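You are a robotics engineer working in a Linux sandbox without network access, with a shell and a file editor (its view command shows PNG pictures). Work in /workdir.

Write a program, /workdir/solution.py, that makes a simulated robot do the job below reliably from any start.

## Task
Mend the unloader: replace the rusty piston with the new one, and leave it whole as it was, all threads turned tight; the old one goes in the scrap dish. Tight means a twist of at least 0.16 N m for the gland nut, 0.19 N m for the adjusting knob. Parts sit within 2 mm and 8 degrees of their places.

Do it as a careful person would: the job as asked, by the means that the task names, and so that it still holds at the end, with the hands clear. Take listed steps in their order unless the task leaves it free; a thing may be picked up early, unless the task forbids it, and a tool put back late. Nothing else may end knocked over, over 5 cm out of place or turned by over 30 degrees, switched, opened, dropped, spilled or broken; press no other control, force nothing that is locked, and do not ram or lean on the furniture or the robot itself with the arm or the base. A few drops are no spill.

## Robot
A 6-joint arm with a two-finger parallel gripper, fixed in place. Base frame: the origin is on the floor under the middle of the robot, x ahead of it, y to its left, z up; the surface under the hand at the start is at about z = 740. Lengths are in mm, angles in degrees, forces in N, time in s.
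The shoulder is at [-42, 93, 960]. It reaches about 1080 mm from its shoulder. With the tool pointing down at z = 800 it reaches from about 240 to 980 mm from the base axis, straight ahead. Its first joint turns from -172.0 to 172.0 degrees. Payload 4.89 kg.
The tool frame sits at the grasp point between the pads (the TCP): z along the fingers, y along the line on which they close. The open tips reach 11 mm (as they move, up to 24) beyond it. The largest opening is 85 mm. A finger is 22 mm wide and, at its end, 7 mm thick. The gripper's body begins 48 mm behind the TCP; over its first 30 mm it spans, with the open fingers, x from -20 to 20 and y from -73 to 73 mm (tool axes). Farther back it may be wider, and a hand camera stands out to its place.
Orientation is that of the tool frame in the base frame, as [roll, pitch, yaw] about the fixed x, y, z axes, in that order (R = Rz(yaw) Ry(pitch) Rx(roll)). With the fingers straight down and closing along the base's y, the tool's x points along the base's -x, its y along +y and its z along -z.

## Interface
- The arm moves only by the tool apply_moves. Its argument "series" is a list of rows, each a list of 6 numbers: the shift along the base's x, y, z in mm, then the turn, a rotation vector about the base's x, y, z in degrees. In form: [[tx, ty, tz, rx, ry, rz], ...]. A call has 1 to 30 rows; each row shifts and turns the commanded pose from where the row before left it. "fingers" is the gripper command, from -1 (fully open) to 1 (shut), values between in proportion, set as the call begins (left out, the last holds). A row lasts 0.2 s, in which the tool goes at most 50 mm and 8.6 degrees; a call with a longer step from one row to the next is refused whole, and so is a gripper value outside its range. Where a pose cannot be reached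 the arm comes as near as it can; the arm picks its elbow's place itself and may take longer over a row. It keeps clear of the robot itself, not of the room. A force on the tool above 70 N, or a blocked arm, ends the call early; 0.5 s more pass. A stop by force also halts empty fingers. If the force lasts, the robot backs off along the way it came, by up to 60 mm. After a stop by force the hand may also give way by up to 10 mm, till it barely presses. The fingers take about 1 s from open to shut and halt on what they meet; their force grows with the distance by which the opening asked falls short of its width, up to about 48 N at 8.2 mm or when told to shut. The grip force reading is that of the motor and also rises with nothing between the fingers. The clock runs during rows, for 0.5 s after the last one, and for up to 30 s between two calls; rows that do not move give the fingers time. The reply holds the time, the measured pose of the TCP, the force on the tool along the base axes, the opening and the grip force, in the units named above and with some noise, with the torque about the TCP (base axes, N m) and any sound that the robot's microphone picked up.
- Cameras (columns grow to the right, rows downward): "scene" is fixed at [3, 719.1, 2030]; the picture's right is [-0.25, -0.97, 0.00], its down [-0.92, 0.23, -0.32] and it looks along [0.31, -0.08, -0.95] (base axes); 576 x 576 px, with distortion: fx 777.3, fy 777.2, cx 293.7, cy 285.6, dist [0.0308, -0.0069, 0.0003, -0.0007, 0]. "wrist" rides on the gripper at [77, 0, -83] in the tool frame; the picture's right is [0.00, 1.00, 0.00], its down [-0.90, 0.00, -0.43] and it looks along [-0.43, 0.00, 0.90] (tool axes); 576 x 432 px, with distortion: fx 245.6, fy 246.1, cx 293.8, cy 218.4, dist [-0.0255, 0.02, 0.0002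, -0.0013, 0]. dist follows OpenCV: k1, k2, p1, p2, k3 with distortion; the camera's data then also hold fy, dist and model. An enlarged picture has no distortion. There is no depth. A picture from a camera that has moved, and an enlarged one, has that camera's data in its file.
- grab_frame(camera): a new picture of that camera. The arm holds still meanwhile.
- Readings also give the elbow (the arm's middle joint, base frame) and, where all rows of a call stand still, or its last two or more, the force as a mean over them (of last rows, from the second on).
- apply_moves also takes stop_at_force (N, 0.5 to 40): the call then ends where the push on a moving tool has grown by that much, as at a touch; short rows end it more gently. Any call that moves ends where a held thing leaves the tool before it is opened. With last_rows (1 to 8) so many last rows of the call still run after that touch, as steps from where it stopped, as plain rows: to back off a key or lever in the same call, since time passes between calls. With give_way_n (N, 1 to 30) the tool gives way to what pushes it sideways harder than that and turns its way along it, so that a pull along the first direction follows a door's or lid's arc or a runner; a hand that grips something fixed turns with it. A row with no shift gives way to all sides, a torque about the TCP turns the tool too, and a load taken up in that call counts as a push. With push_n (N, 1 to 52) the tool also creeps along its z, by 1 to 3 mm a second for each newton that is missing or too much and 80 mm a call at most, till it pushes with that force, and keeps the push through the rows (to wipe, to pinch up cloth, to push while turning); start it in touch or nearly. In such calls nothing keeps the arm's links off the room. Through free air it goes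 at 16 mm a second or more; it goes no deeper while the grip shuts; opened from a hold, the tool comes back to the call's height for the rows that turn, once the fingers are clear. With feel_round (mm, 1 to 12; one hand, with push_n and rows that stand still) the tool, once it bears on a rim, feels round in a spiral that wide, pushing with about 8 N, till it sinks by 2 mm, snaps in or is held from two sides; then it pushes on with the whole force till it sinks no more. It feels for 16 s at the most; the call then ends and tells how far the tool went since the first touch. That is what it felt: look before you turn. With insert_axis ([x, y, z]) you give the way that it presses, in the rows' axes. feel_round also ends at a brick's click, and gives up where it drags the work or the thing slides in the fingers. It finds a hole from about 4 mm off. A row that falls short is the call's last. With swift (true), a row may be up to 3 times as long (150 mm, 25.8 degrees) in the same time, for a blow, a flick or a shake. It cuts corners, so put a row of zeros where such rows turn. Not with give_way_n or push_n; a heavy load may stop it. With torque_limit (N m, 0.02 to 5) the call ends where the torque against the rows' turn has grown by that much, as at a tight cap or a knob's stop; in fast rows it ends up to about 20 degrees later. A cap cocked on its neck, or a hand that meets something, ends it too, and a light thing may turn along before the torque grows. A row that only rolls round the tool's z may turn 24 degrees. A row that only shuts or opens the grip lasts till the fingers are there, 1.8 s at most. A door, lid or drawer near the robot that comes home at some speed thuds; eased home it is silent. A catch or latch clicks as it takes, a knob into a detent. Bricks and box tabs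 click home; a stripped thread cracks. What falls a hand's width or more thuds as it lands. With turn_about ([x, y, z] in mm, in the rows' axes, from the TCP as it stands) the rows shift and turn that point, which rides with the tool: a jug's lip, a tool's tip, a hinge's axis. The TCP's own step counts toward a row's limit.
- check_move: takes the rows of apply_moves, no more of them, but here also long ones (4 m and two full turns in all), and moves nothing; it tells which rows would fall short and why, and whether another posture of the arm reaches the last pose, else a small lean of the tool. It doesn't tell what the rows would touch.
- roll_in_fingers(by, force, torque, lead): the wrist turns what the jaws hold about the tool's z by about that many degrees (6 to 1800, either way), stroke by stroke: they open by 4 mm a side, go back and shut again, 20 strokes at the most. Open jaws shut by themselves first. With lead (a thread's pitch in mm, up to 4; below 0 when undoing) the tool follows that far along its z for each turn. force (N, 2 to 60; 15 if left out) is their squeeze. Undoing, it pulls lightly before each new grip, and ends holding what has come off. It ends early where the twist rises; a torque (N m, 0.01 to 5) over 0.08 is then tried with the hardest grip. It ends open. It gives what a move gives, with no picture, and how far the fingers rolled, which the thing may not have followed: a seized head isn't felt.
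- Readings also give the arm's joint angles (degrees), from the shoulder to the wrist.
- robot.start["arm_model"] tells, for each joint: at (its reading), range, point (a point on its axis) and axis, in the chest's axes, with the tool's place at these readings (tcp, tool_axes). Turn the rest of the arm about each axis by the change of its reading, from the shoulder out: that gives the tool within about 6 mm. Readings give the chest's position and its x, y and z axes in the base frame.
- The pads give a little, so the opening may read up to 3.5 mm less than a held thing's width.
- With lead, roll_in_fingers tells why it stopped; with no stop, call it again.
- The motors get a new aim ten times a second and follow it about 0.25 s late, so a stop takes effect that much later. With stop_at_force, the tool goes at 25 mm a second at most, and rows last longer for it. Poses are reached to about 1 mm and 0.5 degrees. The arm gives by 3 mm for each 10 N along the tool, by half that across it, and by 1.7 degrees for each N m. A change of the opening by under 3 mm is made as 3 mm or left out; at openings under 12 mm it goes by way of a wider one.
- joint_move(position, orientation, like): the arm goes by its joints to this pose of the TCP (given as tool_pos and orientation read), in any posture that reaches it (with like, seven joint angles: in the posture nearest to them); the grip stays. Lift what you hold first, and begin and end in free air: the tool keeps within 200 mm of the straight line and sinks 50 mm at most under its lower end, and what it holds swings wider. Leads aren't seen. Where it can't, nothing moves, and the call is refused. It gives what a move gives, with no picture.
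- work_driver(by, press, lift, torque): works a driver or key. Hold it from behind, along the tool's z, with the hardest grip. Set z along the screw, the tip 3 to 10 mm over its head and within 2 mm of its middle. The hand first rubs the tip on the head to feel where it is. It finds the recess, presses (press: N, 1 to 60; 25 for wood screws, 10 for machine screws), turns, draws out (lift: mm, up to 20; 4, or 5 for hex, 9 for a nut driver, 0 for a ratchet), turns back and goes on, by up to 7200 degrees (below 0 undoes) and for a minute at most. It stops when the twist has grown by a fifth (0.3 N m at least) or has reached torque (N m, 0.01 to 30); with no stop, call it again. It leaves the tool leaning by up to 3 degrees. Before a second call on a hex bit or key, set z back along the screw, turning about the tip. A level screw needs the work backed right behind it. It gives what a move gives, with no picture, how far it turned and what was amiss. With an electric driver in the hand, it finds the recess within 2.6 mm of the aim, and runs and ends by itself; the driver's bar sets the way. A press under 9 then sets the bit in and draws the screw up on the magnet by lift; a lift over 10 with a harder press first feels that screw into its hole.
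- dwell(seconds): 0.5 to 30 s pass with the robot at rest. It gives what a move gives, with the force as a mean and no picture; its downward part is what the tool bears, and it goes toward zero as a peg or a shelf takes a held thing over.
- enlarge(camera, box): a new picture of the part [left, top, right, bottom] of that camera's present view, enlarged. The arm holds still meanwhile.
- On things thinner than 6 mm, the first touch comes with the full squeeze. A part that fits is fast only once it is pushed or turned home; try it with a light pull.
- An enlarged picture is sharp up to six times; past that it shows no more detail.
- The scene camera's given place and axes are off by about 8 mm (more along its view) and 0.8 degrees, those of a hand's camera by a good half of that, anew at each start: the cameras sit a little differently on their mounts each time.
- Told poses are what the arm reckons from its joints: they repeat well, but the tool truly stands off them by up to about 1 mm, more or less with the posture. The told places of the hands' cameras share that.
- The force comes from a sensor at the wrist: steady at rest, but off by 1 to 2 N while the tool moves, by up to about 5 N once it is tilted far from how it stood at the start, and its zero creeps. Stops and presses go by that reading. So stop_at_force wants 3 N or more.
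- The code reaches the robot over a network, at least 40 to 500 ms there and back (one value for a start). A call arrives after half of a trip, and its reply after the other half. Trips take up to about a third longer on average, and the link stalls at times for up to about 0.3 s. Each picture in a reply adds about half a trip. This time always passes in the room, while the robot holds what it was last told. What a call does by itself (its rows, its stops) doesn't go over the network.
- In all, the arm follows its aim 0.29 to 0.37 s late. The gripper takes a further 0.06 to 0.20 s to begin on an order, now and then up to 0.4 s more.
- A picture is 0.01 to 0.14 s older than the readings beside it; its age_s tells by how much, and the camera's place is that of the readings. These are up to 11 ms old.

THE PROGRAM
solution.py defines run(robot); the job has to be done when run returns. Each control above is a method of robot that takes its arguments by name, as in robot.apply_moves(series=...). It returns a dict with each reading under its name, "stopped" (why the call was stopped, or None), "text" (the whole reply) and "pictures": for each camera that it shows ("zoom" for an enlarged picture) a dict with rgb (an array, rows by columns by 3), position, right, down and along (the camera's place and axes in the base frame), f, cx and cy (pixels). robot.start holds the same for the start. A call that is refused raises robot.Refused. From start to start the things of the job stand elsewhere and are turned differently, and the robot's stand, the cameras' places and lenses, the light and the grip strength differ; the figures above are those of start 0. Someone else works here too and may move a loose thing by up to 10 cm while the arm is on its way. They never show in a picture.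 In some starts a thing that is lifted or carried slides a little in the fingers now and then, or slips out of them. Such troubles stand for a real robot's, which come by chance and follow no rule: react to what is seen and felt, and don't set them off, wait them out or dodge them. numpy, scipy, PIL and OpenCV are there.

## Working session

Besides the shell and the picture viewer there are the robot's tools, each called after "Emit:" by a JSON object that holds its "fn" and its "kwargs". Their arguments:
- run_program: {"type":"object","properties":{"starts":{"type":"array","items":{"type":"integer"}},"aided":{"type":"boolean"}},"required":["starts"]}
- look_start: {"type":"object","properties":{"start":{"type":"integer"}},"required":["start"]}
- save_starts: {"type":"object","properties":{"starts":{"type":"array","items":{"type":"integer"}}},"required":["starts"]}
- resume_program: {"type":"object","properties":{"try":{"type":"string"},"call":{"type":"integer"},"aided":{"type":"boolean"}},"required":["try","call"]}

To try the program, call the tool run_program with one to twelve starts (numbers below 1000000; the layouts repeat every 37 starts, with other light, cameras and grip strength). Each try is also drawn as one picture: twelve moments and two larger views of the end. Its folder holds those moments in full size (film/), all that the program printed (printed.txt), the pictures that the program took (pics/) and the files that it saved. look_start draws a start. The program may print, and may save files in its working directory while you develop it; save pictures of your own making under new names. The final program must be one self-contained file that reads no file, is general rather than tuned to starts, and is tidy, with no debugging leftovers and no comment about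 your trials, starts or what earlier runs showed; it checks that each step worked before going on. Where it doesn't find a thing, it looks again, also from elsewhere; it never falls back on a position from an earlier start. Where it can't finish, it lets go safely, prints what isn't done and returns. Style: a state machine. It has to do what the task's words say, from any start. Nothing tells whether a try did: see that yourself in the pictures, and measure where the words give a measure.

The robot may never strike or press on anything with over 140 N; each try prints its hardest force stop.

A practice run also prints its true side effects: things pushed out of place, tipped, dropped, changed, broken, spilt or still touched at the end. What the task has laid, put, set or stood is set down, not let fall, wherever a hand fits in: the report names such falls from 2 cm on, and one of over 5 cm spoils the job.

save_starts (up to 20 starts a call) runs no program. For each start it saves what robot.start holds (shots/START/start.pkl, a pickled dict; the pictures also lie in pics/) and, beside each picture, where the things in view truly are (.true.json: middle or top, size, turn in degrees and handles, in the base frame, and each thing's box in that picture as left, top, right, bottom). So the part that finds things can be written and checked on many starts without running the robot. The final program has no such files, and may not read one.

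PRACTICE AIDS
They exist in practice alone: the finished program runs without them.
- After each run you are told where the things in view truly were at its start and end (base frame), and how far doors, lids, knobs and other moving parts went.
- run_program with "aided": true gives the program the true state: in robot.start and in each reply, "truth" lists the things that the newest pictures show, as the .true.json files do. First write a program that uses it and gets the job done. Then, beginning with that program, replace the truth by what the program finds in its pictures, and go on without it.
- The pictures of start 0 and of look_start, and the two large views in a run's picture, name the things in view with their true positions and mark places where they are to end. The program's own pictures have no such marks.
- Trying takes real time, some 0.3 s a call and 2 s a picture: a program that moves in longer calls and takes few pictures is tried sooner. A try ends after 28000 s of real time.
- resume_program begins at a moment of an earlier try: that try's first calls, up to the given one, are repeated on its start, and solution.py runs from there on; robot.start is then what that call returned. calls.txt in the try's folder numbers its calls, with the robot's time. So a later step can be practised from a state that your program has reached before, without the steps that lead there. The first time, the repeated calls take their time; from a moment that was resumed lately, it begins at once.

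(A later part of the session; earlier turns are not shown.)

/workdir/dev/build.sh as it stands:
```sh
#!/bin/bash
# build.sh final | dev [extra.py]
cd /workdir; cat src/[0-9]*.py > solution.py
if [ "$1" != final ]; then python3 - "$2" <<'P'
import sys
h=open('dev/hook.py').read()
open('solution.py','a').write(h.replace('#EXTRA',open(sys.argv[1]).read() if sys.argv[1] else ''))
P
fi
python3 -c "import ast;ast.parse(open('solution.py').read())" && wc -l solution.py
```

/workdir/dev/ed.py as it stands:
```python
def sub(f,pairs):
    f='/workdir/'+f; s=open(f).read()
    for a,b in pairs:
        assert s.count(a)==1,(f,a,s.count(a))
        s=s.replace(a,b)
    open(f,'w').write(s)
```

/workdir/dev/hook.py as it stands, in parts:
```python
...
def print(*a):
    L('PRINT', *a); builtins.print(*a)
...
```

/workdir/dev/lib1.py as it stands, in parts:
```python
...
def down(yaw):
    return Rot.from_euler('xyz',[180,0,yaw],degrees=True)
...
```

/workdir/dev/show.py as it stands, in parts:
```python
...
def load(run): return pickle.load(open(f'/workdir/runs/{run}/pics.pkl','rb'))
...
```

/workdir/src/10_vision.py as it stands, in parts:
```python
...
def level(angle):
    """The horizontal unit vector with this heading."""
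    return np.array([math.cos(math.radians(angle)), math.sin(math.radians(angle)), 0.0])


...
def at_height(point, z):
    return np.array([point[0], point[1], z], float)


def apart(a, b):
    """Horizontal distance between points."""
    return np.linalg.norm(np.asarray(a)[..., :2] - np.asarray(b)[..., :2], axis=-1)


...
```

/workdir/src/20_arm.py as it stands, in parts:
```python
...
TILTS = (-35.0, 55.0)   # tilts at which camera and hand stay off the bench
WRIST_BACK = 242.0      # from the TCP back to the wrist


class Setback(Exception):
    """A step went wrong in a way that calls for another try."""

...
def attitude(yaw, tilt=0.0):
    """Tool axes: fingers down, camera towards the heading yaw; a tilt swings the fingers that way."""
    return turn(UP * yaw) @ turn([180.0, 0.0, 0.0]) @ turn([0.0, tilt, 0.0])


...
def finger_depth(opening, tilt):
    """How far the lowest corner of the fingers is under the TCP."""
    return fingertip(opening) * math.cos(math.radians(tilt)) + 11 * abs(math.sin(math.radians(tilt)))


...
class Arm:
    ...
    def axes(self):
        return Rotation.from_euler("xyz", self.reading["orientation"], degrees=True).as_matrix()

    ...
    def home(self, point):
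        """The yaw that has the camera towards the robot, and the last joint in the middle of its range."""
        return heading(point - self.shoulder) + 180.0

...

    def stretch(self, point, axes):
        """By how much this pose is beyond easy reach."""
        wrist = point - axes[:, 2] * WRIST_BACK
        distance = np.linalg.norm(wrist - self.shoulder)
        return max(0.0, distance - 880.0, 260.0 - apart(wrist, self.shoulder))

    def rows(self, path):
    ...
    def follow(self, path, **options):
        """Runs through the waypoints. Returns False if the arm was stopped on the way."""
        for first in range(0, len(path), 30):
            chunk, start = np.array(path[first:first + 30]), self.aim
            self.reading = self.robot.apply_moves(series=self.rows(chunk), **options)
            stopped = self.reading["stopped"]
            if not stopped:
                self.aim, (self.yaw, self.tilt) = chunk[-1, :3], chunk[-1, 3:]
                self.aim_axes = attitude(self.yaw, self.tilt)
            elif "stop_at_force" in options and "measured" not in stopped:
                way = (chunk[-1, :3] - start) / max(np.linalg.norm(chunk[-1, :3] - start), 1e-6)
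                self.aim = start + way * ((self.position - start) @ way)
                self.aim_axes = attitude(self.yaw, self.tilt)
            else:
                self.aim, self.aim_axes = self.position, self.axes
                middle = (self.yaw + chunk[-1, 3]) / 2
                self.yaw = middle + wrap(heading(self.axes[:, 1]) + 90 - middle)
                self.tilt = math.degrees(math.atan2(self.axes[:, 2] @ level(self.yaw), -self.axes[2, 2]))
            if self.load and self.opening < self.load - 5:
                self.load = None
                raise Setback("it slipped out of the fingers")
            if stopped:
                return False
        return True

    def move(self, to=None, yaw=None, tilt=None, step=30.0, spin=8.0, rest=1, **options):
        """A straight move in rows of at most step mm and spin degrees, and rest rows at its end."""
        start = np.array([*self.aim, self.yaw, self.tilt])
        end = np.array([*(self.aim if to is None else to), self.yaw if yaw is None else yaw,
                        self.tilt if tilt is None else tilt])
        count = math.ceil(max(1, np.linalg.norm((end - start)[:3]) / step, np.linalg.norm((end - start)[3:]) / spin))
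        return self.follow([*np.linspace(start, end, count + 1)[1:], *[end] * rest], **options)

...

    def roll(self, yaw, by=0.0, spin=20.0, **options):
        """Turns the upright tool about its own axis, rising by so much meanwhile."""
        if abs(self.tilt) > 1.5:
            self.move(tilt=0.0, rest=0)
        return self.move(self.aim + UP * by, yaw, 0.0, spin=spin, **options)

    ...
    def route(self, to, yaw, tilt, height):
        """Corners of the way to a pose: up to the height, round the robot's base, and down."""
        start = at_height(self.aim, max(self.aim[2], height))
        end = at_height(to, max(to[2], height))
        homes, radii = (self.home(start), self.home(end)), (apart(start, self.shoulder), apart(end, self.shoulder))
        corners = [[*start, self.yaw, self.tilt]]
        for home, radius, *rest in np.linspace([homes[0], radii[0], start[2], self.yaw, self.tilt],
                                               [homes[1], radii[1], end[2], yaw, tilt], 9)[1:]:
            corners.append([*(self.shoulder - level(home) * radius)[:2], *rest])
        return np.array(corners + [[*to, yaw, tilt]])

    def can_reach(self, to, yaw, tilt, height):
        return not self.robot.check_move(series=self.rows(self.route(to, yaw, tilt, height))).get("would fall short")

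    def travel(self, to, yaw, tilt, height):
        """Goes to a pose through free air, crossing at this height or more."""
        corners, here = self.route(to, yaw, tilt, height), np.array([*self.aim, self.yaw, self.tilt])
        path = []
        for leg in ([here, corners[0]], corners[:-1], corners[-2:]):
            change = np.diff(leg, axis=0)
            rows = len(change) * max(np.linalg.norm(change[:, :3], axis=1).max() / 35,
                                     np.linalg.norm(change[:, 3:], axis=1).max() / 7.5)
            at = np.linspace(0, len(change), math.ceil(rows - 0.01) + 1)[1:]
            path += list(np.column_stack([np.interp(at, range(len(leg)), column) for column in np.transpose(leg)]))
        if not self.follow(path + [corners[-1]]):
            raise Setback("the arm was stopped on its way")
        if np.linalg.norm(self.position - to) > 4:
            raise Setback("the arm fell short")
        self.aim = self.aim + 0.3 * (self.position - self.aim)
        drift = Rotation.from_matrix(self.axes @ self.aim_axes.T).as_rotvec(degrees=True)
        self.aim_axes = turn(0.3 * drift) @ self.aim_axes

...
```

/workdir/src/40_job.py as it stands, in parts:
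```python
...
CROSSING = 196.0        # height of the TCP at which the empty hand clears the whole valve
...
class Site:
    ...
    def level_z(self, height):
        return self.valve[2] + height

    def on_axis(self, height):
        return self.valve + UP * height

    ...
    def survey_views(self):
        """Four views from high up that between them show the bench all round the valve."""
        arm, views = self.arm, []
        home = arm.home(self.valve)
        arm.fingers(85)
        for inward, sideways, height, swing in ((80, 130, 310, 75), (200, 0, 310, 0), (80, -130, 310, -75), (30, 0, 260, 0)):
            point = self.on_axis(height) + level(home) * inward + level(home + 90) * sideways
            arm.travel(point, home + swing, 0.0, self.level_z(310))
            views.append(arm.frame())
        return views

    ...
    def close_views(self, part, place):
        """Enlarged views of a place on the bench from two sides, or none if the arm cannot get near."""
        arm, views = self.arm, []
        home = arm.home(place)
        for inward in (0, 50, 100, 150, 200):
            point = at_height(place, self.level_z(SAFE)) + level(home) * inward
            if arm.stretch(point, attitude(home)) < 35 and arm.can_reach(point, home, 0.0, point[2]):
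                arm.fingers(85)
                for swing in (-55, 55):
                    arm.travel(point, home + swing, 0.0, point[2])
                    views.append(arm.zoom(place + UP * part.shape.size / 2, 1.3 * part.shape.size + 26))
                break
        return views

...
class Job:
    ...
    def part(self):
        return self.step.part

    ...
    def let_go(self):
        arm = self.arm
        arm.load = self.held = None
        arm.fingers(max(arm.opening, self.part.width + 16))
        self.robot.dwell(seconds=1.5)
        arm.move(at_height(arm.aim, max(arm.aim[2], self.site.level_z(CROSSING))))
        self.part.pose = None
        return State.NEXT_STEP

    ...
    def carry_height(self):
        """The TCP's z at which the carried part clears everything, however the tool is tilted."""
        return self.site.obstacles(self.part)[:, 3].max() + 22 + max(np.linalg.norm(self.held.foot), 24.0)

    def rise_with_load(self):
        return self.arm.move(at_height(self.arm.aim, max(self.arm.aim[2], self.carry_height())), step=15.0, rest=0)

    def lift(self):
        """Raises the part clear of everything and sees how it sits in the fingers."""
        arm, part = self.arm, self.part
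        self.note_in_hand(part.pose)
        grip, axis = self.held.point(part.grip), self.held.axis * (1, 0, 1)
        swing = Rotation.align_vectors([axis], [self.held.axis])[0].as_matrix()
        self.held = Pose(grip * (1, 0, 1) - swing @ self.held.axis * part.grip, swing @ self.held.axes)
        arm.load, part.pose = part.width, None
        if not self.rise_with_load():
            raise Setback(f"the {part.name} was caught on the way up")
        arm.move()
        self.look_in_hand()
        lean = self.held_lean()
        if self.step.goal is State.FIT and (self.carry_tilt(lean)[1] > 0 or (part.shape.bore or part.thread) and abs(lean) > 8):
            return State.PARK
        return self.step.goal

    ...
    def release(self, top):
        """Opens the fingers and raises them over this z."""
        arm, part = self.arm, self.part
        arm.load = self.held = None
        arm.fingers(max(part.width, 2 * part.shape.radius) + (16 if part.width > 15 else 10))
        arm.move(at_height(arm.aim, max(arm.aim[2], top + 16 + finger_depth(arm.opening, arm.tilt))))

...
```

```bash
cd /workdir && python3 - <<'P'
import json,glob,numpy as np,pickle
out=[]
for n in range(20):
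    T=json.load(open(glob.glob(f'shots/{n}/pics/*scene*.true.json')[0])); T=T if isinstance(T,list) else T.get('things',T)
    s=pickle.load(open(f'shots/{n}/start.pkl','rb'))
    g=lambda nm:[np.array(t.get('centre',t.get('top'))) for t in T if t['name']==nm]
    k=g('adjusting knob')[0]; p=g('new piston'); d=g('scrap')
    r=lambda v:round(np.hypot(v[0]-60,v[1]))
    out.append((r(k),n,k[:2].tolist(),r(p[0]) if p else None,r(d[0]) if d else None, np.round(s['chest position']).tolist()))
for o in sorted(out): print(o)
print(s['arm_model'])
P
grep -A45 '== TIGHTEN fit the gland' runs/017_start5/log.txt | cut -c1-190
```

```text
(543, 9, [548.0, 237.0], 635, 692, [-0.0, 0.0, 960.0])
(762, 6, [630.0, -505.0], 697, 589, [-0.0, 0.0, 960.0])
(786, 1, [455.0, 680.0], 697, 610, [0.0, 0.0, 960.0])
(786, 18, [455.0, 680.0], 697, 608, [-0.0, 0.0, 960.0])
(796, 5, [630.0, -555.0], 737, 603, [0.0, -0.0, 960.0])
(800, 3, [680.0, -505.0], 730, 582, [-0.0, 0.0, 960.0])
(800, 12, [680.0, -505.0], 730, 579, [-0.0, -0.0, 960.0])
(800, 13, [680.0, -505.0], 730, 634, [0.0, 0.0, 960.0])
(800, 17, [680.0, -505.0], 730, 619, [0.0, -0.0, 960.0])
(830, 0, [455.0, 730.0], 737, 740, [-0.0, -0.0, 960.0])
(830, 2, [455.0, 730.0], 737, 646, [-0.0, -0.0, 960.0])
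(830, 16, [455.0, 730.0], 737, 746, [0.0, -0.0, 960.0])
(830, 19, [455.0, 730.0], 737, 643, [0.0, -0.0, 960.0])
(839, 8, [730.0, -505.0], 764, 618, [0.0, -0.0, 960.0])
(839, 10, [730.0, -505.0], 764, 678, [0.0, -0.0, 960.0])
(839, 14, [730.0, -505.0], 764, 638, [-0.0, -0.0, 960.0])
(870, 4, [730.0, -555.0], 800, 688, [0.0, -0.0, 960.0])
(870, 15, [730.0, -555.0], 800, 697, [-0.0, 0.0, 960.0])
(874, 7, [455.0, 780.0], 778, 795, [-0.0, 0.0, 960.0])
(874, 11, [455.0, 780.0], 778, 662, [-0.0, 0.0, 960.0])
{'at': [45.29, -2.68, 0.0, 100.26, 97.54, 90.03, 45.24], 'range': [[-170.0, 170.0], [-95.0, 112.0], [0.0, 0.0], [2.0, 164.0], [-66.0, 273.0], [-170.0, 170.0], [-175.0, 175.0]], 'point': [[60.0, 0.0, 0.0], [-38.1, 97.1, 0.0], [-38.1, 97.1, 0.0], [41.1, -9.2, 424.5], [314.4, 267.0, 372.8], [224.2, 356.3, 372.8], [294.5, 427.3, 272.7]], 'axis': [[0.0, 0.0, 1.0], [-0.7107, 0.7035, 0.0], [0.0, 0.0, 0.0], [-0.7107, 0.7035, 0.0], [0.7107, -0.7035, 0.0], [-0.7035, -0.7107, 0.0007], [-0.0001, -0.0009, -1.0]], 'slides': [False, False, False, False, False, False, False], 'tcp': [294.5, 427.2, 130.7], 'tool_axes': [[-1.0, -0.001, 0.0001], [-0.001, 1.0, -0.0009], [-0.0001, -0.0009, -1.0]]}
== TIGHTEN fit the gland nut n=289 t=572.3
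  290 573.5 n=1 p=[628.5, -555.7, 853.3] o=[-179.9, 0.2, 135.5] F=[0.7, -0.7, 4.1] T=-0.01 w=26.6 g=38.1 
  291 577.5 n=13 p=[629.3, -555.9, 852.9] o=[-179.8, -0.1, 15.8] F=[1.3, -2.6, 2.5] T=0.03 w=26.6 g=38.4 
  292 579.3 n=2 p=[629.4, -556.1, 851.8] o=[-179.8, -0.1, 15.7] F=[0.52, -0.68, 1.37] T=0.0 w=43.3 g=0.1 
  293 582.9 n=13 p=[629.5, -556.1, 851.8] o=[-179.9, -0.1, -104.4] F=[0.4, -0.3, 1.6] T=0.0 w=43.3 g=0.1 
  294 584.2 n=1 p=[629.2, -555.7, 853.0] o=[-179.9, -0.1, -104.5] F=[0.0, -0.5, 1.4] T=-0.01 w=43.3 g=0.0 
  295 586.1 n=2 p=[628.9, -555.6, 853.1] o=[180.0, -0.1, -104.5] F=[-0.77, -0.04, 1.31] T=-0.02 w=26.6 g=36.2 
  296 593.3 n=24 p=[628.6, -556.4, 852.0] o=[-179.9, -0.3, 15.7] F=[0.2, -0.3, -1.2] T=-0.02 w=26.6 g=35.7 
  297 596.0 n=2 p=[628.7, -556.6, 852.9] o=[179.8, -0.1, 15.7] F=[0.51, -0.62, 0.27] T=-0.02 w=43.3 g=0.1 
  298 599.6 n=13 p=[628.7, -556.4, 853.0] o=[-179.9, -0.1, -104.1] F=[0.4, -0.6, 1.3] T=-0.01 w=43.3 g=0.1 
  299 600.8 n=1 p=[628.7, -556.3, 853.1] o=[-179.9, -0.1, -104.2] F=[0.17, -0.64, 1.43] T=0.0 w=43.3 g=0.0 
  300 602.8 n=2 p=[628.6, -556.3, 853.1] o=[-179.9, -0.1, -104.2] F=[0.02, -0.62, 1.51] T=-0.01 w=26.6 g=35.8 
  301 609.5 n=24 p=[629.0, -556.2, 851.9] o=[-179.8, -0.3, 15.7] F=[0.2, -0.7, -1.1] T=-0.02 w=26.6 g=36.0 
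  302 612.2 n=2 p=[629.0, -556.0, 852.9] o=[-180.0, -0.2, 15.7] F=[0.04, -0.74, 0.28] T=-0.01 w=43.3 g=0.0 
  303 615.9 n=13 p=[629.0, -555.9, 852.8] o=[-179.8, 0.0, -104.1] F=[0.2, -0.3, 1.5] T=-0.01 w=43.3 g=0.1 
  304 617.1 n=1 p=[629.0, -555.8, 852.8] o=[-179.8, 0.0, -104.3] F=[0.05, -0.25, 1.27] T=-0.01 w=43.3 g=0.0 
  305 619.1 n=2 p=[628.8, -555.8, 852.8] o=[-179.9, 0.0, -104.3] F=[-0.35, -0.16, 1.34] T=-0.01 w=26.6 g=35.6 
  306 626.6 n=24 p=[628.5, -556.1, 851.7] o=[-179.9, -0.3, 15.9] F=[0.3, -0.3, -1.0] T=-0.01 w=26.6 g=35.5 
  307 629.4 n=2 p=[628.6, -556.1, 852.9] o=[-179.9, -0.3, 15.9] F=[0.47, -0.54, 0.84] T=0.0 w=43.3 g=0.0 
  308 633.0 n=13 p=[628.5, -556.1, 852.8] o=[-179.9, -0.1, -104.0] F=[0.4, 0.1, 1.1] T=-0.01 w=43.3 g=0.0 
  309 634.2 n=1 p=[628.5, -556.0, 852.8] o=[-179.9, -0.1, -104.1] F=[0.38, -0.27, 1.08] T=-0.01 w=43.3 g=0.0 
  310 636.2 n=2 p=[628.8, -556.1, 852.9] o=[-179.9, -0.1, -104.1] F=[0.61, -0.64, 1.35] T=-0.01 w=26.6 g=35.5 
  311 641.9 n=24 p=[628.9, -556.1, 852.1] o=[-179.9, -0.3, 29.5] F=[-0.2, 0.1, 1.7] T=-0.19 w=26.6 g=35.5 stopped in row 24: the torque grew by the amount asked; the commanded pose is now th
  312 643.3 n=2 p=[628.9, -556.1, 852.1] o=[-179.9, -0.2, 28.5] F=[0.1, -0.4, 1.0] T=0.16 w=26.6 g=35.8 
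  313 644.8 n=2 p=[628.9, -556.0, 852.1] o=[-180.0, -0.2, 28.5] F=[0.22, -0.71, 0.97] T=0.03 w=26.6 g=36.2 
  314 646.3 n=2 p=[628.9, -556.0, 852.1] o=[-180.0, -0.2, 26.7] F=[-0.1, -0.9, 1.0] T=0.18 w=26.6 g=35.9 
  315 647.7 n=2 p=[628.9, -556.0, 852.1] o=[-180.0, -0.2, 26.7] F=[0.02, -0.8, 1.22] T=0.15 w=26.6 g=35.8 
  316 649.1 n=2 p=[628.9, -556.1, 852.1] o=[180.0, -0.2, 24.5] F=[0.4, -1.2, 1.7] T=0.21 w=26.6 g=35.6 
  317 650.5 n=2 p=[628.9, -556.1, 852.1] o=[180.0, -0.2, 24.5] F=[0.37, -0.63, 1.69] T=0.21 w=26.6 g=35.9 
  318 651.9 n=2 p=[628.9, -556.1, 852.1] o=[-180.0, -0.2, 22.9] F=[0.2, -0.8, 1.4] T=0.22 w=26.6 g=35.8 
  319 653.3 n=2 p=[628.9, -556.1, 852.1] o=[-180.0, -0.2, 22.9] F=[0.25, -0.95, 1.6] T=0.2 w=26.6 g=36.1 
  320 654.7 n=2 p=[629.0, -556.1, 852.0] o=[-179.9, -0.2, 20.7] F=[0.0, -0.9, 1.2] T=0.25 w=26.6 g=35.9 
  321 656.1 n=2 p=[629.0, -556.1, 852.0] o=[-179.9, -0.2, 20.7] F=[0.05, -0.64, 1.28] T=0.22 w=26.6 g=36.4 
  322 657.5 n=2 p=[629.0, -556.1, 852.0] o=[-179.9, -0.2, 18.8] F=[0.3, -0.3, 1.4] T=0.27 w=26.6 g=36.1 
  323 658.9 n=2 p=[629.0, -556.1, 852.0] o=[-179.9, -0.2, 18.7] F=[0.37, -0.54, 1.33] T=0.27 w=26.6 g=35.9 
  324 660.7 n=2 p=[629.0, -556.1, 852.0] o=[-179.9, -0.2, 18.2] F=[0.5, -0.39, 1.32] T=-0.02 w=47.4 g=0.1 
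  325 662.5 n=4 p=[629.0, -555.9, 928.6] o=[-179.9, -0.2, 18.2] F=[0.0, -0.3, 0.7] T=-0.04 w=47.4 g=0.1 
  326 667.1 n=18 p=[628.8, -556.0, 936.7] o=[-179.9, -0.1, 136.5] F=[0.1, -0.7, 1.1] T=-0.01 w=47.4 g=0.0 
SEE 327 gland nut True 0.35 mid=[ 629. -556.  827.] lean=0 err=[-1. -1.  0.] tilt=0
== PICK fit the lower washer n=327 t=667.1
PLAN [ 692.9 -456.1  766.4] yaw-home=-30 tilt=0.0 (42,)
  329 669.7 n=2 p=[628.8, -555.9, 936.6] o=[-179.9, -0.1, 135.9] F=[0.1, -0.6, 1.3] T=0.0 w=42.5 g=0.0 
  330 672.7 n=10 p=[693.3, -455.8, 788.0] o=[-179.7, -0.2, 114.8] F=[0.3, -0.6, 1.5] T=-0.01 w=42.5 g=0.0 
SEE 331 lower washer True 0.43 mid=[ 692.9 -456.1  745.5] lean=0 err=[-1.1 -1.1  1.5] tilt=0
  332 674.5 n=1 p=[693.1, -455.5, 787.9] o=[179.6, 0.0, 114.3] F=[-0.4, -0.2, 1.5] T=-0.03 w=42.5 g=0.1 
  333 676.9 n=7 p=[692.8, -455.8, 766.6] o=[179.8, -0.1, 114.5] F=[0.2, -0.5, 1.6] T=0.0 w=42.5 g=0.1 
```

```bash
cd /workdir && python3 - <<'P'
import pickle,numpy as np
for n in (7,4,9):
    s=pickle.load(open(f'shots/{n}/start.pkl','rb')); print(s['chest axes'],s['chest position'],s['tool_pos'],s['arm_model']['point'],s['arm_model']['tcp'],s['arm_model']['at'])
P
grep -h 'out of reach' runs/0*/log.txt runs/0*/printed.txt | cut -c1-100 | awk '!s[$3 $4 $5]++' | head -8; grep -c . runs/017_start9/log.txt; grep -h 'check' runs/017*/log.txt | cut -c1-200 | head; grep -A22 '== FIT fit the adj' runs/017_start9/log.txt | cut -c1-170
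```

```text
[[1.0, 0.0, 0.0], [0.0, 1.0, 0.0], [0.0, 0.0, 1.0]] [-0.1, 0.1, 960.1] [428.7, 242.1, 1075.3] [[60.0, 0.0, 0.0], [22.9, 132.9, 0.0], [22.9, 132.9, 0.0], [-6.4, -11.3, 419.7], [366.3, 92.8, 357.1], [332.1, 215.1, 357.1], [428.6, 242.0, 257.2]] [428.8, 242.1, 115.2] [15.61, -9.07, 0.0, 108.26, 99.26, 90.02, 15.54]
[[1.0, 0.0, 0.0], [0.0, 1.0, 0.0], [0.0, 0.0, 1.0]] [0.3, -0.1, 960.0] [622.4, 46.3, 1034.6] [[60.0, 0.0, 0.0], [81.6, 136.3, 0.0], [81.6, 136.3, 0.0], [130.1, -4.0, 419.2], [503.8, -63.2, 316.9], [523.7, 62.2, 316.9], [622.5, 46.5, 216.9]] [622.5, 46.4, 74.8] [-9.0, 9.46, 0.0, 95.68, 105.14, 90.04, -8.99]
[[1.0, 0.0, 0.0], [0.0, 1.0, 0.0], [0.0, 0.0, 1.0]] [-0.0, 0.0, 960.1] [501.5, -221.8, 1125.0] [[60.0, 0.0, 0.0], [153.0, 101.9, 0.0], [153.0, 101.9, 0.0], [52.9, 16.0, 424.7], [342.1, -248.0, 406.9], [427.7, -154.2, 406.9], [501.5, -221.8, 307.0]] [501.5, -222.1, 164.9] [-42.39, -2.17, 0.0, 94.77, 92.67, 90.08, -42.48]
  27 51.6 n=15 p=[453.3, 780.0, 1012.8] o=[-179.9, 0.3, -116.9] F=[0.1, -0.1, -0.5] T=0.01 w=84.8 g=
  28 52.8 n=2 p=[453.5, 778.2, 1021.3] o=[-179.9, 0.7, -116.9] F=[0.0, 0.2, -0.4] T=0.01 w=84.8 g=0.
  29 54.1 n=12 p=[452.5, 776.3, 1030.1] o=[-179.9, 0.9, -116.9] F=[-0.1, 0.2, -0.4] T=-0.03 w=84.8 g
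  30 55.4 n=2 p=[451.3, 774.8, 1039.6] o=[-179.9, 1.3, -116.9] F=[-0.2, 0.1, -0.2] T=-0.03 w=84.8 g=
      out of reach, approached as far as the arm can: row 3 (row 3: joint 3 at its end (1 is at the 
527
  check 224 row 1 (row 1: joint 3 at its end (1 is at the shoulder); short by 8.0 mm and 0.0 degrees; another posture of the arm reaches the last pose) would fall short: row 1 (row 1: joint 3 at its e
  check 225 row 1 (row 1: joint 3 at its end (1 is at the shoulder); short by 8.0 mm and 0.0 degrees; another posture of the arm reaches the last pose) would fall short: row 1 (row 1: joint 3 at its e
  check 226 row 1 (row 1: joint 3 at its end (1 is at the shoulder); short by 8.0 mm and 0.0 degrees; another posture of the arm reaches the last pose) would fall short: row 1 (row 1: joint 3 at its e
  check 227 row 1 (row 1: joint 3 at its end (1 is at the shoulder); short by 8.0 mm and 0.0 degrees; another posture of the arm reaches the last pose) would fall short: row 1 (row 1: joint 3 at its e
  check 228 row 1 (row 1: joint 3 at its end (1 is at the shoulder); short by 8.0 mm and 0.0 degrees; another posture of the arm reaches the last pose) would fall short: row 1 (row 1: joint 3 at its e
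== FIT fit the adjusting knob n=425 t=750.1
PLAN [547.9 237.7 881.1] yaw-home=0 tilt=0.0 ()
  427 752.9 n=6 p=[547.7, 237.9, 978.0] o=[179.7, -0.1, -154.0] F=[0.4, 0.1, -0.7] T=0.01 w=50.3 g=33.2 
HELD 428 adjusting knob moved [0. 0. 0.] mid=[547.6 238.  956.1] lean=0 err=[-0.4  1.   0.1] tilt=0
  429 754.5 n=1 p=[547.9, 237.8, 977.4] o=[-179.9, 0.2, -154.0] F=[0.4, -0.2, -1.1] T=0.02 w=50.3 g=32.9 
  430 759.5 n=21 p=[548.8, 237.8, 895.9] o=[-179.9, 0.2, -154.0] F=[0.2, -0.4, -1.2] T=0.03 w=50.3 g=32.9 
  431 760.8 n=1 p=[548.6, 237.5, 891.8] o=[-179.9, 0.2, -154.0] F=[0.4, 0.1, -0.8] T=0.03 w=50.3 g=33.4 
  432 762.9 n=7 p=[548.5, 237.4, 887.2] o=[-179.9, 0.1, -154.0] F=[0.3, 0.0, 0.2] T=0.02 w=50.3 g=33.3 stopped in row 7: FORCE
HELD 433 adjusting knob moved [0. 0. 0.] mid=[548.5 237.4 865.3] lean=0 err=[-0.5  0.4  0.3] tilt=0
  434 764.5 n=1 p=[548.6, 237.5, 890.8] o=[-179.9, 0.2, -154.0] F=[0.6, -0.1, -1.3] T=0.01 w=50.3 g=32.8 
  435 765.5 n=1 p=[547.0, 237.4, 890.8] o=[-179.9, 0.2, -154.0] F=[0.7, 0.2, -1.7] T=0.01 w=50.3 g=33.3 
  436 767.8 n=7 p=[547.2, 237.1, 882.3] o=[-179.9, 0.2, -154.0] F=[0.6, 0.0, -0.6] T=0.03 w=50.3 g=33.1 
  437 769.1 n=7 p=[547.3, 237.2, 881.2] o=[-179.9, 0.2, -154.0] F=[0.7, -0.7, -0.1] T=0.03 w=50.3 g=33.2 stopped in row 3: FORCE
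== TIGHTEN fit the adjusting knob n=437 t=769.1
  438 770.1 n=1 p=[547.3, 237.2, 881.2] o=[-179.9, 0.2, -154.0] F=[0.1, -0.6, 2.3] T=0.03 w=50.3 g=32.9 
  439 773.4 n=12 p=[547.5, 237.4, 880.7] o=[-180.0, 0.2, 86.1] F=[0.4, -0.3, -0.2] T=0.05 w=50.3 g=33.3 
  440 775.1 n=2 p=[547.5, 237.4, 880.7] o=[-180.0, 0.2, 86.1] F=[0.15, -0.32, -0.13] T=0.02 w=61.0 g=0.0 
  441 778.8 n=14 p=[547.2, 237.2, 880.9] o=[180.0, 0.0, -34.1] F=[0.5, 0.4, 0.0] T=0.02 w=61.0 g=0.1 
  442 779.8 n=1 p=[547.7, 238.0, 880.9] o=[180.0, 0.0, -34.2] F=[0.5, -0.1, -0.2] T=0.01 w=61.0 g=0.1 
  443 781.5 n=2 p=[547.3, 237.6, 880.9] o=[179.9, 0.0, -34.2] F=[-0.58, -1.3, 0.47] T=0.0 w=50.3 g=32.9 
  444 789.2 n=24 p=[547.3, 237.3, 880.0] o=[179.9, 0.1, 85.8] F=[-2.0, -2.7, -0.3] T=0.06 w=50.3 g=33.4 
  445 790.8 n=2 p=[548.2, 238.1, 880.9] o=[179.9, 0.1, 85.8] F=[-0.24, -0.53, -1.28] T=0.01 w=61.0 g=0.0 
  446 794.3 n=13 p=[547.9, 237.7, 880.9] o=[-180.0, 0.0, -34.0] F=[0.3, 0.0, -0.4] T=0.01 w=61.4 g=0.2 
```

```bash
cd /workdir && grep -v '^  [0-9]' runs/017_start9/log.txt | grep -n -B4 -A1 'check 224' | cut -c1-150;  grep '^  2[0-9][0-9] ' runs/017_start9/log.txt | sed -n 14,22p | cut -c1-150; grep -c check runs/017_start9/log.txt; grep -v '^  [0-9]' runs/017_start9/log.txt | grep PLAN
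```

```text
60-== SCRAP scrap the rusty piston n=214 t=391.1
61-PLAN [773.2 125.6 778.9] yaw-home=14 tilt=32.0 ()
62-HELD 217 rusty piston moved [0. 0. 0.] mid=[740.7 111.2 812.9] lean=77 err=[ 0.7  1.2 -0.1] tilt=76
63-DISH (array([739.9, 109.7, 740.2]), 24) [([743.0, 111.0, 744.0], 24.0)]
64:  check 224 row 1 (row 1: joint 3 at its end (1 is at the shoulder); short by 8.0 mm and 0.0 degrees; another posture of the arm reaches the last p
65-  check 225 row 1 (row 1: joint 3 at its end (1 is at the shoulder); short by 8.0 mm and 0.0 degrees; another posture of the arm reaches the last p
  220 400.5 n=7 p=[772.0, 123.6, 784.1] o=[-180.0, -31.9, -155.8] F=[0.4, -1.4, -1.0] T=-0.13 w=8.9 g=36.9 
  221 403.8 n=13 p=[771.9, 123.6, 772.4] o=[-179.9, -32.3, -155.8] F=[0.5, -1.1, -0.2] T=-0.08 w=8.9 g=36.5 stopped in row 13: FORCE
  222 405.4 n=2 p=[771.9, 123.6, 772.5] o=[-179.9, -32.3, -155.8] F=[0.62, -1.01, -0.37] T=-0.11 w=24.8 g=0.0 
  223 406.9 n=3 p=[771.6, 123.6, 807.5] o=[-179.9, -32.1, -156.4] F=[0.4, -1.0, -0.9] T=-0.12 w=24.8 g=0.1 
  229 409.8 n=2 p=[771.6, 123.5, 807.3] o=[-179.9, -32.2, -156.3] F=[0.65, -1.03, -0.87] T=-0.13 w=85.1 g=0.1 
  230 413.3 n=13 p=[547.7, 237.3, 936.7] o=[-179.9, 0.0, -153.9] F=[0.6, -0.6, -0.7] T=0.0 w=85.1 g=0.1 
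  232 414.9 n=2 p=[547.8, 237.2, 936.5] o=[-179.9, -0.1, -153.9] F=[0.5, -0.4, -0.4] T=0.01 w=85.1 g=0.1 
  233 418.8 n=15 p=[533.1, 85.4, 1050.4] o=[180.0, 0.1, -79.0] F=[0.8, 0.2, -0.2] T=0.01 w=85.1 g=0.1 
  235 422.1 n=11 p=[367.8, 150.1, 1050.7] o=[-179.9, 0.3, -154.2] F=[1.1, -0.5, -0.1] T=0.01 w=85.1 g=0.0 
5
PLAN [547.9 237.7 874.5] yaw-home=0 tilt=0.0 (66,)
PLAN [444.1 133.8 806.8] yaw-home=0 tilt=0.0 (array([443.9, 133.7, 740.2]),)
PLAN [547.9 237.7 900.6] yaw-home=0 tilt=0.0 (42,)
PLAN [432.3 350.1 765.4] yaw-home=0 tilt=0.2 (array([431.9, 349.7, 740.2]),)
PLAN [547.9 237.7 872.8] yaw-home=0 tilt=0.0 (38,)
PLAN [515.8  73.7 768. ] yaw-home=0 tilt=-0.1 (array([515.9,  73.7, 740.2]),)
PLAN [547.9 237.7 861.6] yaw-home=0 tilt=0.0 (42,)
PLAN [383.9 289.7 766. ] yaw-home=0 tilt=0.1 (array([383.9, 289.7, 740.2]),)
PLAN [547.9 237.7 847.7] yaw-home=0 tilt=0.0 (47.0,)
PLAN [491.7 397.5 771.1] yaw-home=0 tilt=-0.0 (array([491.9, 397.7, 740.2]),)
PLAN [540.4 234.1 880.5] yaw-home=-0 tilt=-45.0 (31.0,)
PLAN [773.2 125.6 778.9] yaw-home=14 tilt=32.0 ()
PLAN [767.4 121.3 770.8] yaw-home=14 tilt=0.0 (31.0,)
PLAN [767.4 123.1 774.7] yaw-home=14 tilt=-4.7 ()
PLAN [671.7 170.5 833.1] yaw-home=0 tilt=0.0 (31.0,)
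PLAN [547.8 237.7 884. ] yaw-home=0 tilt=-0.2 ()
PLAN [492.5 398.5 770.7] yaw-home=0 tilt=0.0 (47.0,)
PLAN [547.8 237.7 852.2] yaw-home=0 tilt=0.0 ()
PLAN [383.2 289.4 765.6] yaw-home=0 tilt=0.0 (42,)
PLAN [547.7 237.6 862.3] yaw-home=0 tilt=0.1 ()
PLAN [515.2  73.8 767.8] yaw-home=0 tilt=0.0 (38,)
PLAN [547.9 237.7 873.3] yaw-home=0 tilt=0.2 ()
PLAN [432.  349.3 765.6] yaw-home=0 tilt=0.0 (42,)
PLAN [547.8 237.7 900.7] yaw-home=0 tilt=-0.1 ()
PLAN [444.7 134.4 804.5] yaw-home=0 tilt=0.0 (66,)
PLAN [547.9 237.7 881.1] yaw-home=0 tilt=0.0 ()
```

```bash
cd /workdir && python3 - <<'P'
exec(open('dev/ed.py').read())
sub('src/20_arm.py',[
("WRIST_BACK = 242.0      # from the TCP back to the wrist\n","""WRIST_BACK = 242.0      # from the TCP back to the wrist
WRIST_OUT = 100.0       # from the forearm's end out to the wrist
WRIST_ASIDE = 134.0     # from the arm's plane to the wrist
ARM_LENGTH = 810.0      # upper arm and forearm, not quite stretched
"""),
('''    def stretch(self, point, axes):
        """By how much this pose is beyond easy reach."""
        wrist = point - axes[:, 2] * WRIST_BACK
        distance = np.linalg.norm(wrist - self.shoulder)
        return max(0.0, distance - 880.0, 260.0 - apart(wrist, self.shoulder))
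''','''    def overreach(self, point, axes):
        """How much too far out this pose is; below zero if there is reach to spare."""
        wrist = point - axes[:, 2] * WRIST_BACK
        pitch = math.atan2(-axes[:, 2] @ level(self.home(wrist)), -axes[2, 2])
        out = math.sqrt(max(apart(wrist, self.shoulder) ** 2 - WRIST_ASIDE ** 2, 0)) - WRIST_OUT * math.cos(pitch)
        up = wrist[2] - self.shoulder[2] - WRIST_OUT * math.sin(pitch)
        return out - math.sqrt(max(ARM_LENGTH ** 2 - up ** 2, 0))

    def stretch(self, point, axes):
        """By how much this pose is beyond easy reach."""
        return max(0.0, self.overreach(point, axes) + 35, 260 - apart(point - axes[:, 2] * WRIST_BACK, self.shoulder))

    def drawn_in(self, waypoint):
        """The waypoint, moved towards the robot as far as it takes to reach it."""
        point = np.array(waypoint[:3])
        excess = max(0.0, self.overreach(point, attitude(*waypoint[3:])))
        return np.array([*(point + level(self.home(point)) * excess), *waypoint[3:]])
'''),
('''            stopped = self.reading["stopped"]
''','''            short = "out of reach" in self.reading["text"]
            stopped = short or self.reading["stopped"]
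'''),
('''elif "stop_at_force" in options and "measured" not in stopped:''','''elif "stop_at_force" in options and not short and "measured" not in stopped:'''),
('''    def roll(self, yaw,''','''    def climb(self, z, step=30.0):
        """Rises to this z, if it is lower, as straight as the arm's reach allows."""
        heights = np.linspace(self.aim[2], z, 1 + math.ceil(max(z - self.aim[2], 0) / step))[1:]
        path = [self.drawn_in([*self.aim[:2], height, self.yaw, self.tilt]) for height in heights]
        return self.follow(path + path[-1:])

    def roll(self, yaw,'''),
('''        """Corners of the way to a pose: up to the height, round the robot's base, and down."""
        start = at_height(self.aim, max(self.aim[2], height))
        end = at_height(to, max(to[2], height))
        homes, radii = (self.home(start), self.home(end)), (apart(start, self.shoulder), apart(end, self.shoulder))
        corners = [[*start, self.yaw, self.tilt]]
        for home, radius, *rest in np.linspace([homes[0], radii[0], start[2], self.yaw, self.tilt],
                                               [homes[1], radii[1], end[2], yaw, tilt], 9)[1:]:
            corners.append([*(self.shoulder - level(home) * radius)[:2], *rest])
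        return np.array(corners + [[*to, yaw, tilt]])

    def can_reach(self, to, yaw, tilt, height):
        return not self.robot.check_move(series=self.rows(self.route(to, yaw, tilt, height))).get("would fall short")
''','''        """Waypoints to a pose: up to the height, round the robot's base, and down."""
        def polar(point, z, *angles):
            return np.array([self.home(point), apart(point, self.shoulder), z, *angles])

        corners = [polar(self.aim, z, self.yaw, self.tilt) for z in (self.aim[2], max(self.aim[2], height))]
        corners += [polar(to, z, yaw, tilt) for z in (max(to[2], height), to[2])]
        path = []
        for a, b in zip(corners, corners[1:]):
            length = math.hypot(math.radians(b[0] - a[0]) * max(a[1], b[1]), *(b - a)[1:3])
            count = math.ceil(max(length / 33, np.linalg.norm((b - a)[3:]) / 7.5) - 0.01)
            path += [self.drawn_in([*(self.shoulder - level(home) * radius)[:2], *rest])
                     for home, radius, *rest in np.linspace(a, b, count + 1)[1:]]
        return path + [np.array([*to, yaw, tilt])]

    def can_reach(self, to, yaw, tilt, height):
        if self.overreach(to, attitude(yaw, tilt)) > 5:
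            return False
        path = self.route(to, yaw, tilt, height)
        path = path[::-1][::math.ceil(len(path) / 30)][::-1]
        return not self.robot.check_move(series=self.rows(path)).get("would fall short")
'''),
('''        corners, here = self.route(to, yaw, tilt, height), np.array([*self.aim, self.yaw, self.tilt])
        path = []
        for leg in ([here, corners[0]], corners[:-1], corners[-2:]):
            change = np.diff(leg, axis=0)
            rows = len(change) * max(np.linalg.norm(change[:, :3], axis=1).max() / 35,
                                     np.linalg.norm(change[:, 3:], axis=1).max() / 7.5)
            at = np.linspace(0, len(change), math.ceil(rows - 0.01) + 1)[1:]
            path += list(np.column_stack([np.interp(at, range(len(leg)), column) for column in np.transpose(leg)]))
        if not self.follow(path + [corners[-1]]):
            raise Setback("the arm was stopped on its way")
        if np.linalg.norm(self.position - to) > 4:
            raise Setback("the arm fell short")
''','''        if not self.follow(self.route(to, yaw, tilt, height)) or np.linalg.norm(self.position - to) > 6:
            raise Setback("the arm did not get where it was sent")
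'''),
])
sub('src/40_job.py',[
("        arm.move(at_height(arm.aim, max(arm.aim[2], self.site.level_z(CROSSING))))\n","        arm.climb(self.site.level_z(CROSSING))\n"),
("        return self.arm.move(at_height(self.arm.aim, max(self.arm.aim[2], self.carry_height())), step=15.0, rest=0)","        return self.arm.climb(self.carry_height(), step=15.0)"),
("""            raise Setback(f"the {part.name} was caught on the way up")
        arm.move()
""","""            raise Setback(f"the {part.name} was caught on the way up")
"""),
("        arm.move(at_height(arm.aim, max(arm.aim[2], top + 16 + finger_depth(arm.opening, arm.tilt))))","        arm.climb(top + 16 + finger_depth(arm.opening, arm.tilt))"),
("if arm.stretch(point, attitude(home)) < 35 and arm.can_reach(point, home, 0.0, point[2]):","if arm.overreach(point, attitude(home)) < 0 and arm.can_reach(point, home, 0.0, point[2]):"),
("""            point = self.on_axis(height) + level(home) * inward + level(home + 90) * sideways
            arm.travel(point, home + swing, 0.0, self.level_z(310))""","""            point = self.on_axis(height) + level(home) * inward + level(home + 90) * sideways
            arm.travel(arm.drawn_in([*point, home + swing, 0.0])[:3], home + swing, 0.0, self.level_z(310))"""),
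])
P
grep -n "grep_nothing" src/*.py; bash dev/build.sh dev
```

```text
1563 solution.py
```

Emit:
{"fn": "run_program", "kwargs": {"starts": [7,1,13,3,4,2], "aided": true}}

```text
start 7: the program ran to its end; ended at 999 s after 462 calls; force stops 0; side effects: none; picture: runs/018_start7/film.png
truly, at the start (base frame, mm): new piston middle [495.0, 645.0, 790.0], turned -90.0 degrees; adjusting knob middle [455.0, 780.0, 853.0], turned -90.0 degrees; scrap top [294.0, 760.0, 744.0], turned -90.0 degrees; quick coupler middle [389.0, 301.0, 775.0], turned -90.0 degrees; quick coupler middle [389.0, 347.0, 775.0], turned -90.0 degrees; spray bar middle [522.0, 245.0, 777.0], turned -90.0 degrees; jet strainer middle [341.0, 301.0, 756.0], turned -90.0 degrees; swivel castor middle [389.0, 436.0, 790.0], turned -90.0 degrees; jet strainer middle [341.0, 347.0, 756.0], turned -90.0 degrees; height spacer middle [389.0, 393.0, 764.0], turned -90.0 degrees; yellow nozzle middle [341.0, 393.0, 757.0], turned -90.0 degrees; broom leaflet middle [704.0, 245.0, 873.0], turned -90.0 degrees; green nozzle middle [341.0, 439.0, 757.0], turned -90.0 degrees
truly, at the end (base frame, mm): adjusting knob middle [455.0, 780.0, 853.0], turned 48.0 degrees; rusty piston middle [293.0, 763.0, 750.0], turned -168.0 degrees; scrap top [294.0, 760.0, 744.0], turned -90.0 degrees; swivel castor middle [389.0, 436.0, 790.0], turned -90.0 degrees; green nozzle middle [341.0, 439.0, 757.0], turned -90.0 degrees; yellow nozzle middle [341.0, 393.0, 757.0], turned -90.0 degrees; scrap dish middle [294.0, 760.0, 752.0], turned -90.0 degrees; height spacer middle [389.0, 393.0, 764.0], turned -90.0 degrees; jet strainer middle [341.0, 347.0, 756.0], turned -90.0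 degrees; quick coupler middle [389.0, 347.0, 775.0], turned -90.0 degrees
Setback in LIFT: it slipped out of the fingers.
The unloader is mended.

start 1: the program ran to its end; ended at 898 s after 452 calls; force stops 0; side effects: none; picture: runs/018_start1/film.png
truly, at the start (base frame, mm): new piston middle [495.0, 545.0, 790.0], turned -90.0 degrees; adjusting knob middle [455.0, 680.0, 853.0], turned -90.0 degrees; scrap top [412.0, 498.0, 744.0], turned 101.0 degrees; swivel castor middle [389.0, 336.0, 790.0], turned -90.0 degrees; quick coupler middle [389.0, 247.0, 775.0], turned -90.0 degrees; quick coupler middle [389.0, 201.0, 775.0], turned -90.0 degrees; height spacer middle [389.0, 293.0, 764.0], turned -90.0 degrees; jet strainer middle [341.0, 247.0, 756.0], turned -90.0 degrees; yellow nozzle middle [341.0, 293.0, 757.0], turned -90.0 degrees; jet strainer middle [341.0, 201.0, 756.0], turned -90.0 degrees; spray bar middle [522.0, 145.0, 777.0], turned -90.0 degrees; green nozzle middle [341.0, 339.0, 757.0], turned -90.0 degrees; broom leaflet middle [704.0, 145.0, 873.0], turned -90.0 degrees; scrap dish middle [412.0, 498.0, 752.0], turned 101.0 degrees
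truly, at the end (base frame, mm): new piston middle [495.0, 545.0, 790.0], turned -90.0 degrees; spring washer middle [267.0, 768.0, 744.0], turned -75.0 degrees; valve spring middle [363.0, 612.0, 755.0], turned -76.0 degrees; spring washer middle [291.0, 624.0, 744.0], turned -80.0 degrees; gland nut middle [280.0, 552.0, 749.0], turned -82.0 degrees; adjusting knob middle [315.0, 696.0, 783.0], turned 170.0 degrees; rusty piston middle [438.0, 503.0, 750.0], turned -151.0 degrees; scrap top [414.0, 499.0, 744.0], turned 100.0 degrees; swivel castor middle [389.0, 336.0, 790.0], turned -90.0 degrees; scrap dish middle [414.0, 499.0, 752.0], turned 100.0 degrees; green nozzle middle [341.0, 339.0, 757.0], turned -90.0 degrees; height spacer middle [389.0, 293.0, 764.0], turned -90.0 degrees; yellow nozzle middle [341.0, 293.0, 757.0], turned -90.0 degrees; valve leaflet middle [673.0, 600.0, 873.0], turned -82.0 degrees; jet strainer middle [341.0, 247.0, 756.0], turned -90.0 degrees; quick coupler middle [389.0, 201.0, 775.0], turned -90.0 degrees
truly, parts that move: service kit box right front ear turns from 90 (shut) to 0 (open) degrees: -0 at the start, -0 to -0 on the way, -0 at the end; service kit box right side turns from 90 (shut) to 0 (open) degrees: 0 at the start, 0 to 0 on the way, 0 at the end; service kit box right back ear turns from 90 (shut) to 0 (open) degrees: 0 at the start, 0 to 0 on the way, 0 at the end
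Setback in PICK: the fingers did not close on the rusty piston.
Setback in PICK: the fingers did not close on the rusty piston.
Setback in PICK: the fingers did not close on the rusty piston.
Setback in PICK: the fingers did not close on the rusty piston.
Setback in PICK: the fingers did not close on the rusty piston.
Setback in PICK: the fingers did not close on the rusty piston.
Setback in PICK: the fingers did not close on the rusty piston.
Setback in PICK: the fingers were blocked on the way to the rusty piston.
Setback in PICK: the fingers did not close on the rusty piston.
Cannot go on: the rusty piston was not found.
Not done: scrap the rusty piston; fit the new piston; fit the gland nut; fit the lower washer; fit the valve spring; fit the top washer; fit the adjusting knob.

start 13: the program ran to its end; ended at 836 s after 436 calls; force stops 0; side effects: none; picture: runs/018_start13/film.png
truly, at the start (base frame, mm): new piston middle [545.0, -545.0, 790.0], turned 180.0 degrees; adjusting knob middle [680.0, -505.0, 853.0], turned 180.0 degrees; scrap top [579.0, -365.0, 744.0], turned -150.0 degrees; broom leaflet middle [145.0, -754.0, 873.0], turned 180.0 degrees; spray bar middle [145.0, -572.0, 777.0], turned -180.0 degrees; quick coupler middle [201.0, -439.0, 775.0], turned 180.0 degrees; quick coupler middle [247.0, -439.0, 775.0], turned -180.0 degrees; jet strainer middle [201.0, -391.0, 756.0], turned 180.0 degrees; swivel castor middle [336.0, -439.0, 790.0], turned -180.0 degrees; height spacer middle [293.0, -439.0, 764.0], turned -180.0 degrees; jet strainer middle [247.0, -391.0, 756.0], turned 180.0 degrees; yellow nozzle middle [293.0, -391.0, 757.0], turned -180.0 degrees; green nozzle middle [339.0, -391.0, 757.0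], turned -180.0 degrees
truly, at the end (base frame, mm): adjusting knob middle [680.0, -505.0, 853.0], turned 76.0 degrees; rusty piston middle [577.0, -367.0, 750.0], turned -57.0 degrees; scrap top [579.0, -365.0, 744.0], turned -150.0 degrees; scrap dish middle [579.0, -365.0, 752.0], turned -150.0 degrees; swivel castor middle [336.0, -439.0, 790.0], turned -180.0 degrees; green nozzle middle [339.0, -391.0, 757.0], turned -180.0 degrees; yellow nozzle middle [293.0, -391.0, 757.0], turned -180.0 degrees; height spacer middle [293.0, -439.0, 764.0], turned -180.0 degrees; quick coupler middle [247.0, -439.0, 775.0], turned -180.0 degrees; jet strainer middle [247.0, -391.0, 756.0], turned 180.0 degrees
truly, parts that move: service kit box right front ear turns from 90 (shut) to 0 (open) degrees: -0 at the start, -0 to -0 on the way, -0 at the end; service kit box right side turns from 90 (shut) to 0 (open) degrees: 0 at the start, 0 to 0 on the way, 0 at the end
The unloader is mended.

start 3: the program ran to its end; ended at 1266 s after 684 calls; force stops 0; side effects: none; picture: runs/018_start3/film.png
truly, at the start (base frame, mm): new piston middle [545.0, -545.0, 790.0], turned 180.0 degrees; adjusting knob middle [680.0, -505.0, 853.0], turned 180.0 degrees; scrap top [480.0, -403.0, 744.0], turned 175.0 degrees; swivel castor middle [336.0, -439.0, 790.0], turned -180.0 degrees; green nozzle middle [339.0, -391.0, 757.0], turned -180.0 degrees; yellow nozzle middle [293.0, -391.0, 757.0], turned -180.0 degrees; jet strainer middle [247.0, -391.0, 756.0], turned 180.0 degrees; quick coupler middle [247.0, -439.0, 775.0], turned -180.0 degrees; height spacer middle [293.0, -439.0, 764.0], turned -180.0 degrees; scrap dish middle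 [480.0, -403.0, 752.0], turned 175.0 degrees; jet strainer middle [201.0, -391.0, 756.0], turned 180.0 degrees; quick coupler middle [201.0, -439.0, 775.0], turned 180.0 degrees
truly, at the end (base frame, mm): adjusting knob middle [680.0, -505.0, 853.0], turned -49.0 degrees; rusty piston middle [477.0, -403.0, 750.0], turned -92.0 degrees; scrap top [480.0, -403.0, 744.0], turned 175.0 degrees; swivel castor middle [336.0, -439.0, 790.0], turned -180.0 degrees; scrap dish middle [480.0, -403.0, 752.0], turned 175.0 degrees; green nozzle middle [339.0, -391.0, 757.0], turned -180.0 degrees; height spacer middle [293.0, -439.0, 764.0], turned -180.0 degrees; yellow nozzle middle [293.0, -391.0, 757.0], turned -180.0 degrees; quick coupler middle [247.0, -439.0, 775.0], turned -180.0 degrees; jet strainer middle [247.0, -391.0, 756.0], turned 180.0 degrees; quick coupler middle [201.0, -439.0, 775.0], turned 180.0 degrees; valve leaflet middle [604.0, -708.0, 873.0], turned 169.0 degrees
truly, parts that move: service kit box right front ear turns from 90 (shut) to 0 (open) degrees: -0 at the start, -0 to -0 on the way, -0 at the end; service kit box right side turns from 90 (shut) to 0 (open) degrees: 0 at the start, 0 to 0 on the way, 0 at the end; service kit box right back ear turns from 90 (shut) to 0 (open) degrees: 0 at the start, 0 to 0 on the way, 0 at the end
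The unloader is mended.

start 4: the program ran to its end; ended at 950 s after 570 calls; force stops 0; side effects: none; picture: runs/018_start4/film.png
truly, at the start (base frame, mm): new piston middle [595.0, -595.0, 790.0], turned 180.0 degrees; adjusting knob middle [730.0, -555.0, 853.0], turned 180.0 degrees; scrap top [560.0, -472.0, 744.0], turned -2.0 degrees
truly, at the end (base frame, mm): adjusting knob middle [730.0, -555.0, 853.0], turned -46.0 degrees; rusty piston middle [562.0, -471.0, 750.0], turned -89.0 degrees; scrap top [560.0, -472.0, 744.0], turned -2.0 degrees; swivel castor middle [386.0, -489.0, 790.0], turned -180.0 degrees; green nozzle middle [389.0, -441.0, 757.0], turned -180.0 degrees; scrap dish middle [560.0, -472.0, 752.0], turned -2.0 degrees; yellow nozzle middle [343.0, -441.0, 757.0], turned -180.0 degrees; height spacer middle [343.0, -489.0, 764.0], turned -180.0 degrees; quick coupler middle [297.0, -489.0, 775.0], turned -180.0 degrees; jet strainer middle [297.0, -441.0, 756.0], turned 180.0 degrees; quick coupler middle [251.0, -489.0, 775.0], turned 180.0 degrees; jet strainer middle [251.0, -441.0, 756.0], turned 180.0 degrees
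Setback in FIT: the new piston did not go on.
The unloader is mended.

start 2: the program ran to its end; ended at 815 s after 459 calls; force stops 0; side effects: none; picture: runs/018_start2/film.png
truly, at the start (base frame, mm): new piston middle [495.0, 595.0, 790.0], turned -90.0 degrees; adjusting knob middle [455.0, 730.0, 853.0], turned -90.0 degrees; scrap top [474.0, 496.0, 744.0], turned -149.0 degrees; swivel castor middle [389.0, 386.0, 790.0], turned -90.0 degrees; height spacer middle [389.0, 343.0, 764.0], turned -90.0 degrees; quick coupler middle [389.0, 297.0, 775.0], turned -90.0 degrees; green nozzle middle [341.0, 389.0, 757.0], turned -90.0 degrees; yellow nozzle middle [341.0, 343.0, 757.0], turned -90.0 degrees; quick coupler middle [389.0, 251.0, 775.0], turned -90.0 degrees; jet strainer middle [341.0, 297.0, 756.0], turned -90.0 degrees; scrap dish middle [474.0, 496.0, 752.0], turned -149.0 degrees; jet strainer middle [341.0, 251.0, 756.0], turned -90.0 degrees; spray bar middle [522.0, 195.0, 777.0], turned -90.0 degrees
truly, at the end (base frame, mm): adjusting knob middle [455.0, 730.0, 853.0], turned -140.0 degrees; rusty piston middle [471.0, 496.0, 750.0], turned -63.0 degrees; scrap top [474.0, 496.0, 744.0], turned -149.0 degrees; swivel castor middle [389.0, 386.0, 790.0], turned -90.0 degrees; scrap dish middle [474.0, 496.0, 752.0], turned -149.0 degrees; height spacer middle [389.0, 343.0, 764.0], turned -90.0 degrees; green nozzle middle [341.0, 389.0, 757.0], turned -90.0 degrees; quick coupler middle [389.0, 297.0, 775.0], turned -90.0 degrees; yellow nozzle middle [341.0, 343.0, 757.0], turned -90.0 degrees; quick coupler middle [389.0, 251.0, 775.0], turned -90.0 degrees; jet strainer middle [341.0, 297.0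, 756.0], turned -90.0 degrees; jet strainer middle [341.0, 251.0, 756.0], turned -90.0 degrees; spray bar middle [522.0, 195.0, 777.0], turned -90.0 degrees; broom leaflet middle [704.0, 195.0, 873.0], turned -90.0 degrees
Setback in PICK: the adjusting knob is not where it was.
The unloader is mended.
```

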